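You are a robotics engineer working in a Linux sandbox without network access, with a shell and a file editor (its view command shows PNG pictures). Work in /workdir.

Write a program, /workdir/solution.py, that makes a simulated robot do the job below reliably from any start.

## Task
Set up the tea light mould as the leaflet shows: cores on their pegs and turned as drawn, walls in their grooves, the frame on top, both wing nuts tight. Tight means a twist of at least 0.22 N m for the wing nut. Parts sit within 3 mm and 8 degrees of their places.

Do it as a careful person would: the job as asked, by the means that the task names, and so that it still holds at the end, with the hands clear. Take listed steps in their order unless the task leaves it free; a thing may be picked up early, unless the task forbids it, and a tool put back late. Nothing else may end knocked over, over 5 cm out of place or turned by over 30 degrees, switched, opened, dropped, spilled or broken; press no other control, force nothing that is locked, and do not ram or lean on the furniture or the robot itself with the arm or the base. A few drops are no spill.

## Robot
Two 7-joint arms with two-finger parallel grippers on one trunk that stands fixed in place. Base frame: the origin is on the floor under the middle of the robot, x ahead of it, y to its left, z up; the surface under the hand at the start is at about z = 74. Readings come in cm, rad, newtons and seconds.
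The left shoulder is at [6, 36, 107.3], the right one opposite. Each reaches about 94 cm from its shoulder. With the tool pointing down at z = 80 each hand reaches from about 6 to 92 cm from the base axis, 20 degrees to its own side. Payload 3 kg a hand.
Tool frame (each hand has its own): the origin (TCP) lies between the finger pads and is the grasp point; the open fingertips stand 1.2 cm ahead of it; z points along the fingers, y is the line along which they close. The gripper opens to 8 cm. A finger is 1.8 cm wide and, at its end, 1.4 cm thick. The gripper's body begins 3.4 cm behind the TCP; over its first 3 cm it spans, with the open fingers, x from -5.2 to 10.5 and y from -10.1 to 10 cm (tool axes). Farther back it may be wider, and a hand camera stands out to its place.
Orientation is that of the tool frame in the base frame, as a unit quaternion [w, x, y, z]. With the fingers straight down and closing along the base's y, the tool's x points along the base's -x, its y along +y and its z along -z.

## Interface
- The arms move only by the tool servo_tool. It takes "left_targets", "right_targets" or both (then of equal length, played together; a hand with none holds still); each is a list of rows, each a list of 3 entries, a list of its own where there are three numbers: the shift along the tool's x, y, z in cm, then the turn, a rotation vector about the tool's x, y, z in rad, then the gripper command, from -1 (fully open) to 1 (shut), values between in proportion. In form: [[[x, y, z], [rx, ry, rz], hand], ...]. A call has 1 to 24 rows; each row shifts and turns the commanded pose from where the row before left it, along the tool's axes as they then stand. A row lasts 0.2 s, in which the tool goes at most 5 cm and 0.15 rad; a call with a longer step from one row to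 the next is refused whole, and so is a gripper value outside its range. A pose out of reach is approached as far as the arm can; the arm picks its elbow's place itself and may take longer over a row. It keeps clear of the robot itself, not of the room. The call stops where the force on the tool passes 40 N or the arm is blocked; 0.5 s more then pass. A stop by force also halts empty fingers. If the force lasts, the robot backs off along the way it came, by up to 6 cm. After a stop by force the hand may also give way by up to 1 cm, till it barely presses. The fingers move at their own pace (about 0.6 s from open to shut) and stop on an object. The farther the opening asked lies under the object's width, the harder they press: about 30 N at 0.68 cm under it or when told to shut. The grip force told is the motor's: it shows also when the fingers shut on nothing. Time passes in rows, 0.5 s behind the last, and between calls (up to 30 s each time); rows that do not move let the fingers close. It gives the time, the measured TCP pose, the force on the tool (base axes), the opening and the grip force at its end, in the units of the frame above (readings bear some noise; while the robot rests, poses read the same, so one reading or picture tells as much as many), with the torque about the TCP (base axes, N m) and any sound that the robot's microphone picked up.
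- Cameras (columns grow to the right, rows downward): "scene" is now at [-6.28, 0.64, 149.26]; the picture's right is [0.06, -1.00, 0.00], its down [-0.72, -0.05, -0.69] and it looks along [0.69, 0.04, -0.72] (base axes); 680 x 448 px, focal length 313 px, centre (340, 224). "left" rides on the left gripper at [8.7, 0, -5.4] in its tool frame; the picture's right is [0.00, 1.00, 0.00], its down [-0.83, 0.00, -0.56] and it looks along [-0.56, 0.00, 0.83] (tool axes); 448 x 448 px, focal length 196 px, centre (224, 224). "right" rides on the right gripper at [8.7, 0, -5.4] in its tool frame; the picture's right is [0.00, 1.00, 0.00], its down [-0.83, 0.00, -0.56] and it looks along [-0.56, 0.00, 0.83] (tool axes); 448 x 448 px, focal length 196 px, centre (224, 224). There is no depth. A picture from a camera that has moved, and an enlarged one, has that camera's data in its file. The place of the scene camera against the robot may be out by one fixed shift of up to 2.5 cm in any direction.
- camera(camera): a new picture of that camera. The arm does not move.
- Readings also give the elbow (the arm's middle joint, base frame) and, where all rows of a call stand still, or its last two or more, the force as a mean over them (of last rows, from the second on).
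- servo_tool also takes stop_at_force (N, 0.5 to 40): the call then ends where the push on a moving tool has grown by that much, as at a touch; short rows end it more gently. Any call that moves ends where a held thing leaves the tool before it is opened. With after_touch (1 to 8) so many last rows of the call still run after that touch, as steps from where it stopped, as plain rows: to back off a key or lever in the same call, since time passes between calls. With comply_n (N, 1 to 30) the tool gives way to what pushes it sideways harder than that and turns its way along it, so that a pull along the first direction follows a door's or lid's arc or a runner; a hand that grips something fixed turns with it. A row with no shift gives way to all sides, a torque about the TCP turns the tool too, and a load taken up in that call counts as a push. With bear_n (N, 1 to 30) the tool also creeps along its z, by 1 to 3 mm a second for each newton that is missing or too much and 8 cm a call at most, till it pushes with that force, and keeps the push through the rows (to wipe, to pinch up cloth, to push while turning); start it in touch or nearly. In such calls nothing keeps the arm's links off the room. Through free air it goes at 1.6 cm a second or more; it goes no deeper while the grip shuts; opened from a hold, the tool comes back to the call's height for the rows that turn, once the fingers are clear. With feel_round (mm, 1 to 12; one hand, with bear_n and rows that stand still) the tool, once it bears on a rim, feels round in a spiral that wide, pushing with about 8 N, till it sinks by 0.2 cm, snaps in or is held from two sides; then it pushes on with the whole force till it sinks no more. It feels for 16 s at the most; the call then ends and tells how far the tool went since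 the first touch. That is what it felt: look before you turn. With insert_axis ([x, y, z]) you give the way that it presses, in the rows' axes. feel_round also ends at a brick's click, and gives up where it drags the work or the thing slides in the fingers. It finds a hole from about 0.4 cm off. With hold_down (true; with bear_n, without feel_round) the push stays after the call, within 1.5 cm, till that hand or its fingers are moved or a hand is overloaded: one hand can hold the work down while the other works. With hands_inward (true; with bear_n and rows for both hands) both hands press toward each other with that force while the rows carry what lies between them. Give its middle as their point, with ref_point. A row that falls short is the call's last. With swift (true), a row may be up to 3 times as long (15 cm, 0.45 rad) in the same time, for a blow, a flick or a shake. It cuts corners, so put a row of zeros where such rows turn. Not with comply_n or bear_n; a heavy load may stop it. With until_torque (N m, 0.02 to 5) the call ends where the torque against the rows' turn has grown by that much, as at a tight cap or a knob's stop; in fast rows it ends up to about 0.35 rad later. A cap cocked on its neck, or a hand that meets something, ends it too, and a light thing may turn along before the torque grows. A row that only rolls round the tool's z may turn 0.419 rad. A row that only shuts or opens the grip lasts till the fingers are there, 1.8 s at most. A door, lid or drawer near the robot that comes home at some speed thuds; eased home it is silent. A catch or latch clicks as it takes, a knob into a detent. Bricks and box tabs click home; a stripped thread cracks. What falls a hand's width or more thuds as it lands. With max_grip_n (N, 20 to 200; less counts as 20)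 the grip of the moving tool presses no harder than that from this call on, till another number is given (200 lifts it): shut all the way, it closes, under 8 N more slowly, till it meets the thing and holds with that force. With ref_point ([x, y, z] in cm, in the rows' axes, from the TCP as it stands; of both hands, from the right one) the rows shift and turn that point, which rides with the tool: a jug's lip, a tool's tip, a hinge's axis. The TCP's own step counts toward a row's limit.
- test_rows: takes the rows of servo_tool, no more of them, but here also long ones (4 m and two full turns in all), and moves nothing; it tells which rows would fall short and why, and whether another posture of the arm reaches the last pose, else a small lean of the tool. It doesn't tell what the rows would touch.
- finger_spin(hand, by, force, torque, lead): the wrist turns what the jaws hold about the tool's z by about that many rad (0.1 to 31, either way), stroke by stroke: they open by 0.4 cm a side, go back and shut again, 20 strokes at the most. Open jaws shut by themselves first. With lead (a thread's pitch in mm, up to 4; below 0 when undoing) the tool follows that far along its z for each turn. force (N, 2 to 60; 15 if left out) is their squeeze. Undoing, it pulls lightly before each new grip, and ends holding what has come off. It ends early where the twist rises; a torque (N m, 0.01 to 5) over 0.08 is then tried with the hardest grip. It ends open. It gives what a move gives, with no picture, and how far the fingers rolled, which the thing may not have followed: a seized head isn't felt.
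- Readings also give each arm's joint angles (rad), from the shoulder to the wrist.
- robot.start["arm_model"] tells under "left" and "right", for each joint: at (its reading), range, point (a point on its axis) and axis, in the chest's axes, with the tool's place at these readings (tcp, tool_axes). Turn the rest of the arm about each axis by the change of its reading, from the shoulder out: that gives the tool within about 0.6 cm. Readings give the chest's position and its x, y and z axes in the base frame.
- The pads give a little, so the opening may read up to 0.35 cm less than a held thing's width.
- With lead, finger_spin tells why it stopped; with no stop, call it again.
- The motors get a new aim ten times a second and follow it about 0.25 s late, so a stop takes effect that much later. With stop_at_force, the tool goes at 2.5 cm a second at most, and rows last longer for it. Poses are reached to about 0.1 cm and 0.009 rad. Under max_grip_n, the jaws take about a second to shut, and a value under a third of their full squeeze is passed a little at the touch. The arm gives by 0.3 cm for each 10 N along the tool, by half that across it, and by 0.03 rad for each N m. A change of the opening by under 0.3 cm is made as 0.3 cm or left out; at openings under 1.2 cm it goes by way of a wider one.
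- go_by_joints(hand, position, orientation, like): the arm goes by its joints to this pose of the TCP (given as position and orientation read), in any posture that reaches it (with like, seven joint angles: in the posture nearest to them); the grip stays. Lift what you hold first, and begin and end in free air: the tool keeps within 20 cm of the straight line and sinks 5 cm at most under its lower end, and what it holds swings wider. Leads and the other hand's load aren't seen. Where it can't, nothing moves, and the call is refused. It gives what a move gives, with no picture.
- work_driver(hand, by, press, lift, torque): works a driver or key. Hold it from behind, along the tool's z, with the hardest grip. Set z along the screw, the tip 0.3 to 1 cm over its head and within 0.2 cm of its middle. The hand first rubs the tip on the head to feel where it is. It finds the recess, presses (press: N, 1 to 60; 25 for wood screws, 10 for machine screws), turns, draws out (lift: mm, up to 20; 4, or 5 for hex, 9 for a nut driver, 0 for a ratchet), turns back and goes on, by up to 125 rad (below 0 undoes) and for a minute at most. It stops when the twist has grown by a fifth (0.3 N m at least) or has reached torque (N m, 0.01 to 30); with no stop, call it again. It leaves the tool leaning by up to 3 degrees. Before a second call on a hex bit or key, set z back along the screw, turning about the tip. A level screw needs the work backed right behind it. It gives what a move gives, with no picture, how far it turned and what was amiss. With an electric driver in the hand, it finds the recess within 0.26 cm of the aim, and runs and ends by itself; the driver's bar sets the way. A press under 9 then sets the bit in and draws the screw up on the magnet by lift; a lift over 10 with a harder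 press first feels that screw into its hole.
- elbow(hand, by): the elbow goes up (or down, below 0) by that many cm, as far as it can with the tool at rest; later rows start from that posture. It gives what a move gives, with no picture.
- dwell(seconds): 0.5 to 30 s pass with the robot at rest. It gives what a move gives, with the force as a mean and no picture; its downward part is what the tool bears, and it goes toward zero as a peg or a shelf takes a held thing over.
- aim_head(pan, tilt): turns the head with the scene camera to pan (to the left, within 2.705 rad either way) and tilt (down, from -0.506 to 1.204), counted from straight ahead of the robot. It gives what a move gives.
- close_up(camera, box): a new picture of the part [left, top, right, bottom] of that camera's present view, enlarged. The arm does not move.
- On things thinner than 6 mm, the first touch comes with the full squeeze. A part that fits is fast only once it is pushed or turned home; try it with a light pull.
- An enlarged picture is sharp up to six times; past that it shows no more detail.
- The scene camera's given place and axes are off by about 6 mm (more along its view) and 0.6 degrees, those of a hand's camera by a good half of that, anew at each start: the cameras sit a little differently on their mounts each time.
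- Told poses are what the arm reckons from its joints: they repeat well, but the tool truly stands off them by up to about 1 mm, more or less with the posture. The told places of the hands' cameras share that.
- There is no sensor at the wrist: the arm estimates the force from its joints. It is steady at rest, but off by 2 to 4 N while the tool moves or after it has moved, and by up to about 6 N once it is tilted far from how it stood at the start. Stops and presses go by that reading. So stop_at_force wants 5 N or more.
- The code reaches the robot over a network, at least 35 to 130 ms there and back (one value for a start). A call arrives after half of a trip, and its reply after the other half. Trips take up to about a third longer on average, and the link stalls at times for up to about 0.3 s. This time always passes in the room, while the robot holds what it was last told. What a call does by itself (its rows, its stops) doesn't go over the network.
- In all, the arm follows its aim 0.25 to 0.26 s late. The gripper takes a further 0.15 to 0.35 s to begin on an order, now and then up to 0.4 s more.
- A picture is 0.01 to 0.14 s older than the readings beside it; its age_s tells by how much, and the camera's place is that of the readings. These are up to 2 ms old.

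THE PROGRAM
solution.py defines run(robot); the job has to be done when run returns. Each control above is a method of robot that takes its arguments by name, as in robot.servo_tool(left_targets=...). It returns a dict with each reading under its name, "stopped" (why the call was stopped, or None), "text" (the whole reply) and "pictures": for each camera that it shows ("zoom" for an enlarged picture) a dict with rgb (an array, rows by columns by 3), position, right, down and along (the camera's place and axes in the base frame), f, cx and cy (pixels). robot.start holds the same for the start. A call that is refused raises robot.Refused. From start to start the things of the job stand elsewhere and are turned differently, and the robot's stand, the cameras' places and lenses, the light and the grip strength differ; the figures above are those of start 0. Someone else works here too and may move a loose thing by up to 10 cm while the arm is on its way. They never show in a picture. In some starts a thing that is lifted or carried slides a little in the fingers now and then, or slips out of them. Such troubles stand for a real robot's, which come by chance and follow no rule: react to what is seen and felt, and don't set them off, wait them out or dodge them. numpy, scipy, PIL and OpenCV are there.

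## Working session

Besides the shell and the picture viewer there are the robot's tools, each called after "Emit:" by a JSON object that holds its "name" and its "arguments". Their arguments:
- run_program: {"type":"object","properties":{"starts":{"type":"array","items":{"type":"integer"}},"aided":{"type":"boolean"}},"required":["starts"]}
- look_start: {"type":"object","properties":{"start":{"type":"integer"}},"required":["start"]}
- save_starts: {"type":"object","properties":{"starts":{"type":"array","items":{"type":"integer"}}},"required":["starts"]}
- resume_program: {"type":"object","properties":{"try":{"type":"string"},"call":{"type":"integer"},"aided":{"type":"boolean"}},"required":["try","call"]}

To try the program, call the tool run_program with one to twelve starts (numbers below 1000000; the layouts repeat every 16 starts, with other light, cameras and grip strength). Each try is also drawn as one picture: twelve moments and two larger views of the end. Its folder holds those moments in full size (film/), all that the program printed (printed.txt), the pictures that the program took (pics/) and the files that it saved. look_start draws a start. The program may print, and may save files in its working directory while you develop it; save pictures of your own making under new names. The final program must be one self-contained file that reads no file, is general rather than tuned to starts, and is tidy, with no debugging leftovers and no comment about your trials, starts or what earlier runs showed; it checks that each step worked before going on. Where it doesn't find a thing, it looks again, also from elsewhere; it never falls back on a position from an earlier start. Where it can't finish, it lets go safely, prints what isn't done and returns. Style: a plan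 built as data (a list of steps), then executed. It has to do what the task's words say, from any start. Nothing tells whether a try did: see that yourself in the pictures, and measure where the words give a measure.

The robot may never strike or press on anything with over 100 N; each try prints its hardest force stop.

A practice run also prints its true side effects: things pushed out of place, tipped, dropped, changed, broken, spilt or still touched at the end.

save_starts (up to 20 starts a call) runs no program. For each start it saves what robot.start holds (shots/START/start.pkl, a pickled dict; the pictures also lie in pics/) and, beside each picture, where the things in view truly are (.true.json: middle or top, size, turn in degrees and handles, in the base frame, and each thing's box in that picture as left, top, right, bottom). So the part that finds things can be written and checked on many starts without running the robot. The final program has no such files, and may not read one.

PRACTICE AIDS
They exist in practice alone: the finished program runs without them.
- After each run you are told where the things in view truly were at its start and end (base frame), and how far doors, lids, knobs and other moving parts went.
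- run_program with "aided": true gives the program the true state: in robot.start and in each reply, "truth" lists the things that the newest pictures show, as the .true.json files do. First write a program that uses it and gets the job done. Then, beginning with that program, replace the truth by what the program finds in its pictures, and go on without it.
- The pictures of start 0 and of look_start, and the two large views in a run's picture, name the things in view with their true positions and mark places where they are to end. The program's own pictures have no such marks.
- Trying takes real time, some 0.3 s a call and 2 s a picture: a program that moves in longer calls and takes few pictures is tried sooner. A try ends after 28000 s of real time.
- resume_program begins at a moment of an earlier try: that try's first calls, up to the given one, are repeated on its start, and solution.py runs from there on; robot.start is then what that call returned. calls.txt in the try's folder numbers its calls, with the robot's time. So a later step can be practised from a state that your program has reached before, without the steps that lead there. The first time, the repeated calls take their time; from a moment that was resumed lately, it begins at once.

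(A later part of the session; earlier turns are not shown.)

```bash
cd /workdir && cat src/g_job.py
```

```text
# ---------------------------------------------------------------- the work

STOCK = [(STAR, 1), (HEART, 1), (HEXAGON, 1), (CROSS, 4), (FRAME, 1), (WALL, 2), (NUT, 2)]
SEEN = 0.45
WING_GAP = 5.2


class Job:
    """The robot's skills for this job, and what it knows of the room."""

    def __init__(self, robot):
        readings = dict(robot.start)
        self.robot, self.world = robot, World()
        self.arms = [Arm(robot, side, readings) for side in ("left", "right")]
        self.planner = Planner(self.world, self.arms)
        self.fitted, self.scene, self.surveys, self.doubt = {}, None, 0, 0.0
        self.stock_taken = self.tight = self.base_lost = self.stale = self.unchecked = False

    # ------------------------------------------------------------ going about

    def park(self, arm):
        rest = self.planner.parking(arm)
        if apart(arm.aim, rest)[0] > 2:
            self.cross(arm, rest)

    def cross(self, arm, goal):
        """Goes to the goal, or above it; where no way leads straight there, by way of easier poses."""
        planner = self.planner
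        self.lift(arm)
        for attempt in range(5):
            arm.straighten()
            way = planner.route(arm, goal)
            if way is not None and arm.arrives(way):
                return arm.straighten()
            arm.arrives(planner.detour(arm, attempt))
        raise Trouble(f"no clear way for the {arm.side} arm")

    def lift(self, arm):
        above = self.planner.raised(arm, arm.aim)
        if apart(above, arm.aim)[0] > 0.1:
            arm.go(above, step=2.0 if arm.load else 4.5)

    def travel(self, arm, goal):
        self.park(self.planner.other(arm))
        self.cross(arm, goal)

    def let_go(self, arm):
        """Opens the fingers a little and draws them up and away."""
        width, arm.load = max(arm.gap, arm.load.width if arm.load else 0), None
        arm.set_gap(width + RELEASE_SLACK)
        arm.go(shifted(arm.aim, 2.5 * way_out(arm.aim)), step=1.0)
        self.lift(arm)

    # ------------------------------------------------------------ finding things

    def find_board(self):
        for arm in self.arms:
            arm.go(pose((44, 36 * arm.sign, 110), DOWN))
        pan, down = self.robot.start["head pan, tilt"]
        for more_pan, more_down in ((0, 0), (0.4, 0), (-0.4, 0), (0, 0.3), (0, -0.3)):
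            if more_pan or more_down:
                self.robot.aim_head(pan=pan + more_pan, tilt=down + more_down)
            picture = self.robot.camera(camera="scene")["pictures"]["scene"]
            scene = View(picture, colour_cast(picture))
            if self.world.find_board([scene]):
                return scene
        raise Trouble("the work board is not in sight")

    def overview(self):
        """Wide views of the whole board by each arm, from other places each time."""
        ahead, aside, heading = [(-2, 0, 0), (5, 5, 0.5), (-9, -5, -0.5)][self.surveys % 3]
        self.surveys += 1
        views = {}
        for arm in self.arms:
            R, views[arm] = headed(heading * arm.sign, 0.35), []
            arm.opening = FULL_GAP
            for y in (10 + aside, 32 + aside):
                eye = self.world.board.middle * (1, 1, 0) + (ahead, arm.sign * y, 112)
                eye[1] = max(eye[1], self.world.wall_y + 22)
                tools = pose(eye - R @ CAMERA[:3, 3] - np.outer(np.arange(0, 21, 2), X), R)
                q, reached = arm.solve(tools)
                self.travel(arm, tools[np.argmax(reached & (q[:, 3] > 1.1))])
                views[arm].append(arm.view())
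        return views

    def find_base(self, views):
        world = self.world
        known = world.base, world.placed, world.loose
        world.base, world.placed, world.loose = None, [], []
        found = world.scan(BASE, 1, views, margin=0)
        world.base, world.placed, world.loose = known
        if not found:
            raise Trouble("the mould's base is not in sight")
        world.base = world.base or found[0]
        world.move_base(best_variant(BASE, found[0].pose, views, (), world.base.pose).pose)
        self.base_lost = False

    def find_parts(self, views):
        """Lists the loose parts anew; one that is missing or on the mould stays till a closer look."""
        world = self.world
        before, world.loose = world.loose, [t for t in world.loose if world.on_mould(t) < 0]
        for kind, count in STOCK:
            count -= sum(t.kind is kind for t in world.things())
            old = [t for t in before if t.kind is kind and t not in world.loose]
            found = world.scan(kind, count, views, 12 if self.surveys < 4 else 25, old) if count else []
            world.loose += (found + [t for t in old if t not in found and world.vacant(kind, t.pose, found)])[:count]

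    def calibrate(self, arm, sure):
        """Finds how the hand's camera sits on its mount, from the base seen from all sides."""
        base, views = self.world.base, []
        for tool in self.planner.viewpoints(arm, base, 5)[1]:
            self.travel(arm, tool)
            views += [arm.view(apply(base.pose, x * X), 10) for x in (-6.5, 6.5)]
        others, mount, at = self.world.bodies([base]), arm.mount, base.pose
        _calviews(arm, views)
        if not sure:
            at = fit(BASE.plain, at, views, ON_BOARD, (1.2, 0.8, 0.5), others)
            at = best_variant(BASE, at, views, others, base.pose).pose
        prior = self.world.laid(BASE, at)
        for _ in range(3):
            at, mount = fit(BASE.solid, at, views, ON_BOARD, (0.6, 0.4, 0.25, 0.17, 0.12, 0.08), others, prior, mount)
        if Match(BASE, at, views, others).edges < 0.65:
            raise Lost(base)
        base.pose, arm.mount = at, mount

    def take_stock(self):
        """Finds the room's things, and again once the cameras are known better."""
        world = self.world
        self.scene = self.scene or self.find_board()
        views = self.overview()
        wide = sum(views.values(), [])
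        world.find_board(wide)
        world.find_side_wall(views[self.arms[1]])
        self.find_base(wide)
        world.find_leaflet(wide + [self.scene])
        self.find_parts(wide)
        for sure, arm in enumerate(sorted(self.arms, key=lambda a: self.planner.viewpoints(a, world.base, 5)[0])):
            self.calibrate(arm, sure)
            for view in views[arm]:
                view.pose = view.told @ arm.mount
        world.find_board(wide)
        world.find_leaflet(wide + [self.scene])
        world.loose = []
        self.find_parts(wide)
        self.stock_taken, self.stale = True, False

    def survey(self):
        views = sum(self.overview().values(), [])
        if self.base_lost:
            self.find_base(views)
            self.unchecked = True
        self.find_parts(views)
        self.stale = False

    def views_of(self, thing, count, radius, arms=None):
        choices = [(arm, *self.planner.viewpoints(arm, thing, count)) for arm in arms or self.arms]
        arm, _, tools = min(choices, key=lambda c: c[1] + 1.5 * (c[0].aim[2, 3] > 105))
        if not tools:
            raise Trouble(f"no camera gets near the {thing.kind.name}")
        arm.opening, views = FULL_GAP, []
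        for tool in tools:
            self.travel(arm, tool)
            views.append(arm.view(thing.middle, radius))
        return views

    def close_views(self, thing):
        return self.views_of(thing, 2, thing.kind.solid.radius + 2.5)

    def proves(self, match, share):
        """Whether the views bear out this share of a thing's edges; after troubles less will do."""
        return match.edges > max(SEEN, share - 0.015 * self.doubt)

    def examine(self, thing):
        """Finds a loose thing's exact pose from two sides."""
        world, kind = self.world, thing.kind
        proof = Stand.proof if kind is WALL else SEEN
        for hint, share in ((0.7 * SEEN, proof), (SEEN, proof), (SEEN, SEEN)):
            match = world.locate(thing, self.close_views(thing))
            if match.score < hint:
                break
            moved = np.linalg.norm(apply(match.pose, kind.pivot) - thing.middle)
            if mismatch(kind, match.pose, thing.pose, kind.fits) > 0.8:
                thing.forget_socket()
            thing.pose = match.pose
            if match.score > SEEN and self.proves(match, share) and moved < 2:
                thing.examined = True
                return
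        world.loose.remove(thing)
        world.not_found.append(thing)
        raise Lost(thing)

    def track_base(self, views):
        """Finds the mould roughly by all that is on it, then finely by the base's own edges."""
        world, base = self.world, self.world.base
        whole = [base] + world.placed
        steps = [x * np.eye(6)[0] for x in (0.35, -0.35, 0.7, -0.7, 1.05, -1.05, 1.4, -1.4)]
        steps += itertools.product((0, 0.6, -0.6), (0.7, -0.7), [0], [0], [0], [0])
        match = tracked(Assembly(whole), base.pose, views, world.bodies(whole), ON_BOARD,
                        strays(base.pose, steps), enough=0.78 if world.placed else 0.84)
        if match.edges < SEEN:
            raise Lost(base)
        world.move_base(match.pose)
        world.move_base(refined(BASE, base.pose, views, world.bodies([base]), spread(0.1, 0.01, 0.002, 0.01), 0.17).pose)

    def inspect(self):
        """Looks over the parts that were fitted last; one that is out of place counts as loose again."""
        world = self.world
        views = self.views_of(world.base, 2, 15)
        self.track_base(views)
        kinds = max(self.fitted, key=PLAN.index).touches if self.fitted else ()
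        for step, thing in list(self.fitted.items()):
            if step.kind in kinds and not (self.confirm(step, views) or self.confirm(step, self.close_views(thing))):
                self.unfit(step)
                raise Lost(thing, "is not in its place")
        self.unchecked = False
        if self.tight and max(self.fitted[step].pose[2, 3] for step in NUTS) > BOARD_TOP + FRAME_TOP + 0.25:
            self.tight = False
            raise Trouble("a wing nut is not down on the frame")

    def confirm(self, step, views):
        """Whether the views show a fitted part in its place."""
        thing = self.fitted[step]
        match = self.world.locate_fitted(step, thing, views)
        if not self.proves(match, step.proof):
            return False
        thing.pose = match.pose
        return step.accepts(self.world, match.pose)

    def fit(self, step, thing):
        self.world.loose.remove(thing)
        self.world.placed.append(thing)
        self.fitted[step], self.unchecked = thing, True

    def unfit(self, step):
        thing = self.fitted.pop(step)
        self.world.placed.remove(thing)
        self.world.loose.append(thing)
        self.tight = False
        return thing

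    # ------------------------------------------------------------ handling

    def pick(self, thing, move):
        arm, kind = move.arm, thing.kind
        arm.opening = min(move.width + PICK_SLACK, FULL_GAP)
        tool = thing.pose @ move.grasp
        self.travel(arm, shifted(tool, 4 * way_out(tool)))
        views, others = [arm.view(thing.middle, kind.solid.radius + 1.5)], self.world.bodies([thing])
        match = tracked(kind, thing.pose, views, others, spread(0.1, 0.01, 0.003, 0.03))
        if match.score > 0.7 * SEEN and mismatch(kind, match.pose, thing.pose) < 0.5:
            thing.pose = match.pose
        elif self.doubt < 4:
            raise Lost(thing)
        tool = thing.pose @ move.grasp
        low = min(self.world.headroom(apply(T, FINGER.corners)).min() for T in finger_poses(tool, arm.opening))
        tool = shifted(tool, -low * Z * (low < 0.15))
        arm.go(shifted(tool, 3.5 * way_out(tool)), stop_at_force=12)
        if arm.follow([tool], step=0.5, stop_at_force=7) and apart(arm.tool, tool)[0] > 0.3:
            raise Trouble(f"the fingers met something above the {kind.name}")
        arm.shut()
        if not -0.45 < arm.gap - move.width < 0.3:
            self.let_go(arm)
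            raise Lost(thing, "was not between the fingers as meant")
        arm.load = Load(thing, move.grasp, arm.gap)
        arm.go(shifted(arm.aim, 1.5 * way_out(arm.aim)), step=0.75)
        self.lift(arm)

    def gauge(self, arm, views):
        """Measures how the held thing sits in the fingers, between which it may slide and swing."""
        thing, R = arm.load.thing, np.kron(np.eye(2), arm.tool[:3, :3])
        weights = R @ np.diag(1 / np.array([0.2, 0.04, 0.2, 0.01, 0.08, 0.015]) ** 2) @ R.T
        tip = 0.6 / thing.kind.solid.radius
        steps = itertools.product((0, 0.35, -0.35), [0], (0, 0.35, 0.7), [0], (0, tip, -tip), [0])
        match = tracked(thing.kind, thing.pose, views, (), weights, strays(arm.tool, steps))
        if match.edges < SEEN:
            raise Trouble(f"the {thing.kind.name} sits askew in the fingers")
        thing.pose, arm.load.grasp = match.pose, inverse(match.pose) @ arm.tool

    def load_view(self, arm):
        thing = arm.load.thing
        return arm.view(thing.middle, min(thing.kind.solid.radius + 1, 11))

    def read_socket(self, arm):
        """Shows a core's underside to the other hand's camera, to see how its square socket is turned."""
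        planner, viewer, load = self.planner, self.planner.other(arm), arm.load
        for show, look in planner.showings(arm):
            self.travel(arm, show)
            viewer.opening = FULL_GAP
            self.cross(viewer, look)
            views, core = [viewer.view(load.thing.middle, 3.2)], load.thing
            moves = pose(CHANCE.normal(size=(12, 3)) * 0.3)
            at = tracked(core.kind, core.pose, views, arm.bodies, spread(0.3, 0.3, 0.05, 0.05), moves).pose
            match = best_variant(core.kind, at, views, arm.bodies, at)
            self.park(viewer)
            if match.marks > 0.5:
                load.grasp, core.socket_seen = inverse(match.pose) @ at @ load.grasp, True
                core.pose = arm.tool @ inverse(load.grasp)
                return
        raise Trouble(f"the socket of the {load.thing.kind.name} cannot be made out")

    def hand_over(self, arm):
        """Passes a wall that was lying flat to the other hand, which takes it by its faces."""
        thing = arm.load.thing
        move = self.planner.takeover(arm, thing, arm.load.grasp, arm.load.width)
        if not move:
            raise Trouble("the hands find no place to meet")
        self.travel(arm, move.to @ arm.load.grasp)
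        self.gauge(arm, [self.load_view(arm)])
        taker, gap = move.arm, move.width + 2 * PICK_SLACK
        taker.opening = gap
        self.cross(taker, backed(thing.pose @ move.grasp, 5))
        views = [taker.view(thing.middle, 11)]
        match = tracked(thing.kind, thing.pose, views, arm.bodies, spread(0.2, 0.2, 0.02, 0.02))
        if match.edges < SEEN:
            raise Lost(thing)
        tool = match.pose @ move.grasp
        if not taker.follow([backed(tool, 4), tool], step=0.5, stop_at_force=8):
            taker.shut()
        if abs(taker.gap - move.width) > 0.45:
            taker.set_gap(gap)
            taker.go(backed(tool, 5))
            raise Trouble(f"the {taker.side} hand did not get hold of the {thing.kind.name}")
        arm.load, taker.load = None, Load(thing, move.grasp, taker.gap)
        arm.set_gap(arm.gap + 2 * PICK_SLACK)
        arm.go(backed(arm.aim, 5), step=1.0)
        self.gauge(taker, [self.load_view(taker)])
        return taker

    def set_down(self, arm, move):
        """Lowers the held thing till it stands as the move wants, or touches before."""
        thing = arm.load.thing
        move = move or self.planner.put_away(thing, arm.holding())
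        if not move:
            raise Trouble(f"there is no place for the {thing.kind.name}")
        self.travel(arm, shifted(move.to @ arm.load.grasp, 1.5 * Z))
        with contextlib.suppress(Trouble):
            self.gauge(arm, [self.load_view(arm)])
        tool = move.to @ arm.load.grasp
        if not arm.follow([shifted(tool, 1.2 * Z)], step=1.5, stop_at_force=10):
            arm.follow([shifted(tool, -0.2 * Z)], step=0.15, stop_at_force=5)
        self.let_go(arm)
        thing.pose = self.world.laid(thing.kind, move.to)

    def nudge(self, thing):
        """Pushes a thing that cannot be taken as it lies a little way, with shut fingers."""
        move = self.planner.push(thing, self.doubt)
        if not move:
            raise Trouble(f"the {thing.kind.name} cannot be taken as it lies")
        arm, way = move.arm, unit((move.to - thing.pose)[:3, 3])
        start = shifted(thing.pose @ move.grasp, -PUSH_LEAD * way)
        arm.opening = 0.0
        self.travel(arm, shifted(start, 3 * Z))
        if not arm.follow([shifted(start, 3 * Z), start], step=0.4, stop_at_force=7):
            arm.follow([shifted(start, (PUSH_LEAD + PUSH) * way)], step=0.5, stop_at_force=10)
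        elif apart(arm.tool, start)[0] < 1.2:
            arm.press(7, rub=[PUSH * way / 18] * 18)
        else:
            raise Trouble(f"the fingers met something above the {thing.kind.name}")
        arm.go(shifted(arm.aim, 2 * Z - 0.5 * way), step=1.0)
        thing.pose, self.doubt = move.to, self.doubt + 1

    def sight(self, arm, step):
        """Measures the held part and its seat in the same pictures."""
        world, base, thing = self.world, self.world.base, arm.load.thing
        views = [self.load_view(arm), arm.view(world.seat(step)[:3, 3], 13)]
        self.gauge(arm, views[:1])
        self.track_base(views)
        for wall in [t for t in world.placed if t.kind is WALL and thing.kind is CROSS]:
            wall.pose = refined(WALL, wall.pose, views, world.bodies([wall]), spread(0.05, 0.01, 0.01, 0.005), 0.17).pose

    def insert(self, arm, step, at):
        """Lowers the held part into its seat; where it catches, it feels or tries for the way in."""
        world, kind, mouth = self.world, step.kind, step.entry
        short = (at - world.seat(step))[2] @ np.r_[kind.pivot, 1]
        turned = inverse(world.seat(step)) @ shifted(at, -short * Z)
        bottom = short if short > 0.1 else -0.3

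        def tool(x, y, height, lean=0.0, pitch=0.0):
            return world.seat(step) @ pose((x, y, height), turn((lean, pitch, 0))) @ turned @ arm.load.grasp

        def left():
            return (arm.tool - tool(0, 0, 0))[2, 3]

        self.travel(arm, tool(0, 0, mouth + 1.6))
        self.sight(arm, step)
        arm.go(tool(0, 0, mouth + 1.6), step=1.5, stop_at_force=12)
        for count, (x, y) in enumerate(step.trials):
            arm.go(tool(0, 0, mouth + 0.8), step=0.5, stop_at_force=8)
            self.sight(arm, step)
            way, enough = [tool(*row) for row in np.add(step.way_in, (x, y, mouth, 0, 0))], step.slides + 0.02 * count
            arm.go(way[0], step=0.5)
            if not arm.follow(way[1:], step=0.1, stop_at_force=step.touch):
                arm.follow([tool(x, y, bottom)], step=0.25, stop_at_force=8)
            note("insert", x, y, "left %.2f" % left(), arm.readings[arm.side + "_force"])
            for rub, options in step.presses:
                if left() > enough:
                    arm.press(10, np.outer(rub, world.seat(step)[:3, 0]), **options)
                    note("feel", options, (inverse(world.seat(step)) @ arm.tool - inverse(world.seat(step)) @ tool(0, 0, 0))[:3, 3], arm.readings[arm.side + "_force"], arm.readings["time"])
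            if -0.5 < left() < enough:
                return
            arm.go(shifted(arm.aim, max(0.2, mouth + 0.8 - left()) * Z), step=0.5)
        raise Trouble(f"the {kind.name} does not go into its place")

    def shift(self, thing, step, aside=False):
        """Takes a loose part and puts it into its seat or, failing that, down at a better place."""
        planner = self.planner
        offers = planner.offers(thing, self.doubt)
        move = (planner.next_move(thing, step, offers, aside) or planner.for_takeover(thing, offers)
                or planner.put_away(thing, offers))
        if not move:
            return self.nudge(thing)
        arm = move.arm
        self.pick(thing, move)
        self.gauge(arm, [self.load_view(arm)])
        move = planner.next_move(thing, step, arm.holding(), aside)
        if move.home and not thing.socket_seen:
            self.read_socket(arm)
            move = planner.next_move(thing, step, arm.holding())
        if not move and planner.for_takeover(thing, arm.holding()):
            arm = self.hand_over(arm)
            move = planner.next_move(thing, step, arm.holding(), aside)
        if move.home:
            self.insert(arm, step, move.to)
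            self.fit(step, thing)
            self.let_go(arm)
            thing.pose = shifted(move.to, (self.world.seat(step) - move.to)[:3] @ np.r_[thing.kind.pivot, 1])
        else:
            self.set_down(arm, move)

    # ------------------------------------------------------------ the nuts

    def straddle(self, arm, step):
        """Lowers open jaws round a nut on its stud, so that its wings point out between them."""
        world, nut = self.world, self.fitted[step]

        def tools(headings):
            return pose(apply(world.base.pose, np.r_[step.place[:2, 3], FRAME_TOP + 1.5]), headed(headings))

        headings = np.arange(24) * np.pi / 12
        q, reached = arm.solve(tools(headings))
        heading = headings[np.argmax(arm.slack(q)[:, 6] * reached)]
        arm.opening = WING_GAP
        self.cross(arm, shifted(tools(heading), 3.5 * Z))
        views = [arm.view(nut.middle, radius) for radius in (4, 13)]
        self.track_base(views)
        match = world.locate_fitted(step, nut, views[:1])
        if not self.proves(match, 0.55):
            raise Lost(nut)
        nut.pose = match.pose
        arm.go(shifted(tools(heading), 3 * Z), tools(heading), step=0.5, stop_at_force=8)
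        wings = (inverse(arm.aim) @ nut.pose)[:3, 0]
        arm.roll((np.arctan2(wings[1], wings[0]) + np.pi / 2) % np.pi - np.pi / 2)

    def regrip(self, arm, nut):
        """Takes a nut by its hub, half a turn farther back if the wrist allows."""
        if arm.opening < WING_GAP:
            arm.set_gap(WING_GAP)
        if arm.roll_room()[0] > np.pi and arm.roll(-np.pi)[0] > 0.3 - np.pi:
            raise Trouble(f"the {arm.side} hand cannot turn back")
        arm.shut()
        if not 1.15 < arm.gap < 1.75:
            raise Lost(nut, "is not between the fingers by its hub")

    def tighten(self, step):
        """With a hand on each nut, one turns while the other keeps the mould from turning along.

        The higher nut is turned first, so that the frame comes down level.
        """
        seats = sorted(step.seats, key=lambda s: -self.world.seat(s)[1, 3])
        nuts = {arm: self.fitted[seat] for arm, seat in zip(self.arms, seats)}
        self.park(self.arms[1])
        for arm, seat in zip(self.arms, seats):
            self.straddle(arm, seat)
            self.regrip(arm, nuts[arm])
        heights = np.array([nut.pose[2, 3] - BOARD_TOP - FRAME_TOP for nut in nuts.values()])
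        heights = dict(zip(nuts, heights if np.ptp(heights) > 0.2 else [heights.mean()] * 2))
        firm = set()
        for _ in range(80):
            arm = max((a for a in self.arms if a not in firm), key=heights.get)
            came, stopped = arm.roll(min(np.pi, arm.roll_room()[1]), 0.4 if heights[arm] > 0.2 else 0.14,
                                     until_torque=step.torque)
            note("stroke", arm.side, "h%.2f came %.2f" % (heights[arm], came), stopped, arm.readings[arm.side + "_ft_torque"], [a.readings[a.side + "_force"] for a in self.arms])
            heights[arm] -= PITCH * came / (2 * np.pi)
            nuts[arm].pose = pose(nuts[arm].pose[:3, 3], arm.tool[:3, :3] @ DOWN)
            if came > 0.9:
                firm.clear()
            if stopped and "torque" not in stopped:
                raise Trouble(f"the {arm.side} hand was stopped at its nut: {stopped}")
            if stopped:
                firm.add(arm)
                heights[arm] = -1.0
            if len(firm) == 2:
                self.tight = self.unchecked = True
                return
            self.regrip(arm, nuts[arm])
        raise Trouble("the wing nuts do not get tight")

    # ------------------------------------------------------------ keeping order

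    def step_for(self, thing):
        return next(s for s in PLAN if s.kind is thing.kind and s not in self.fitted)

    def hemmed_in(self, thing):
        """Whether the parts that go in before it would leave the hand no room at a loose part."""
        world, planner = self.world, self.planner
        earlier = PLAN[:PLAN.index(self.step_for(thing))]
        come = [Thing(s.kind, world.seat(s)) for s in earlier if s not in self.fitted]
        if not come or world.on_mould(thing) > 9:
            return False
        later = least_cost(planner.offers(thing, gone=world.loose, come=come))
        return world.on_mould(thing) < 0.2 or later > np.clip(least_cost(planner.offers(thing)) + 5, 10, 40)

    def in_the_way(self, thing):
        """The loose neighbour that keeps the hand from a part, if there is one."""
        planner = self.planner
        near = sorted(self.world.loose, key=lambda t: np.linalg.norm(t.skin - thing.middle, axis=1).min())
        near = [t for t in near if t is not thing]
        if least_cost(planner.offers(thing)) == np.inf:
            for count in range(1, min(4, len(near) + 1)):
                if least_cost(planner.offers(thing, gone=near[:count])) < np.inf:
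                    return near[count - 1]
        return None

    def effort(self, thing):
        """A cost for choosing this one among like parts; one that lies on the mould comes first."""
        cost = min(least_cost(self.planner.offers(thing)), 30) + 8 * thing.kind.upset(thing.pose[:3, :3])
        off = self.world.on_mould(thing)
        return cost + 0.05 * off - 50 * (off < 0.2) + self.doubt * CHANCE.random()

    def clear_away(self, thing):
        self.examine(thing)
        thing = self.in_the_way(thing) or thing
        self.shift(thing, self.step_for(thing), aside=True)

    def bring(self, step):
        """Makes the next move towards having a step's part in its place."""
        world = self.world
        things = [t for t in world.loose if t.kind is step.kind]
        wanted = sum(s.kind is step.kind and s not in self.fitted for s in PLAN)
        if len(things) < (wanted if self.doubt < 8 else 1):
            raise Trouble(f"a {step.kind.name} is not in sight")
        for thing in things:
            if len(things) > 1 and not thing.examined:
                self.examine(thing)
        thing = min(things, key=self.effort)
        if world.on_mould(thing) < 0:
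            self.examine(thing)
            if step.accepts(world, thing.pose):
                return self.fit(step, thing)
        later = [s for s in PLAN[PLAN.index(step):] if s in self.fitted and s.kind is not step.kind]
        if later:
            return self.clear_away(self.unfit(later[-1]))
        blocker = next((t for t in world.loose if t is not thing and self.hemmed_in(t)), None)
        if blocker is None:
            self.examine(thing)
            blocker = self.in_the_way(thing)
        return self.shift(thing, step) if blocker is None else self.clear_away(blocker)

    def free_hands(self):
        """Puts down what a hand holds, and lifts both hands clear."""
        for arm in self.arms:
            if arm.load:
                thing = arm.load.thing
                self.set_down(arm, self.planner.next_move(thing, self.step_for(thing), arm.holding(), aside=True))
            elif arm.opening < arm.gap - 0.3:
                self.let_go(arm)
            elif self.scene:
                self.lift(arm)

    def catch_up(self):
        """Brings the hands and the knowledge of the room into order before the next move."""
        self.free_hands()
        if not self.stock_taken:
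            self.take_stock()
        if self.stale:
            self.survey()
        if self.unchecked:
            self.inspect()

    def suspect(self, trouble):
        """After a trouble everything is looked at anew, and later choices vary more."""
        self.doubt += 2
        self.stale, self.unchecked = True, bool(self.fitted)
        thing = getattr(trouble, "thing", None)
        if thing in self.world.loose:
            thing.forget_socket()
            if thing.middle[2] > BOARD_TOP + 3 and self.world.on_mould(thing) > 0:
                thing.pose = self.world.laid(thing.kind, thing.pose)
        self.base_lost |= thing is not None and thing is self.world.base

    def withdraw(self):
        """Ends with empty hands clear of the work; what has no place is lowered where it is."""
        for arm in self.arms:
            with contextlib.suppress(Trouble, self.robot.Refused):
                self.free_hands()
            with contextlib.suppress(Trouble, self.robot.Refused):
                if arm.load:
                    arm.follow([shifted(arm.aim, -40 * Z)], step=1.0, stop_at_force=6)
                    self.let_go(arm)
                if self.scene:
                    self.park(arm)
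```

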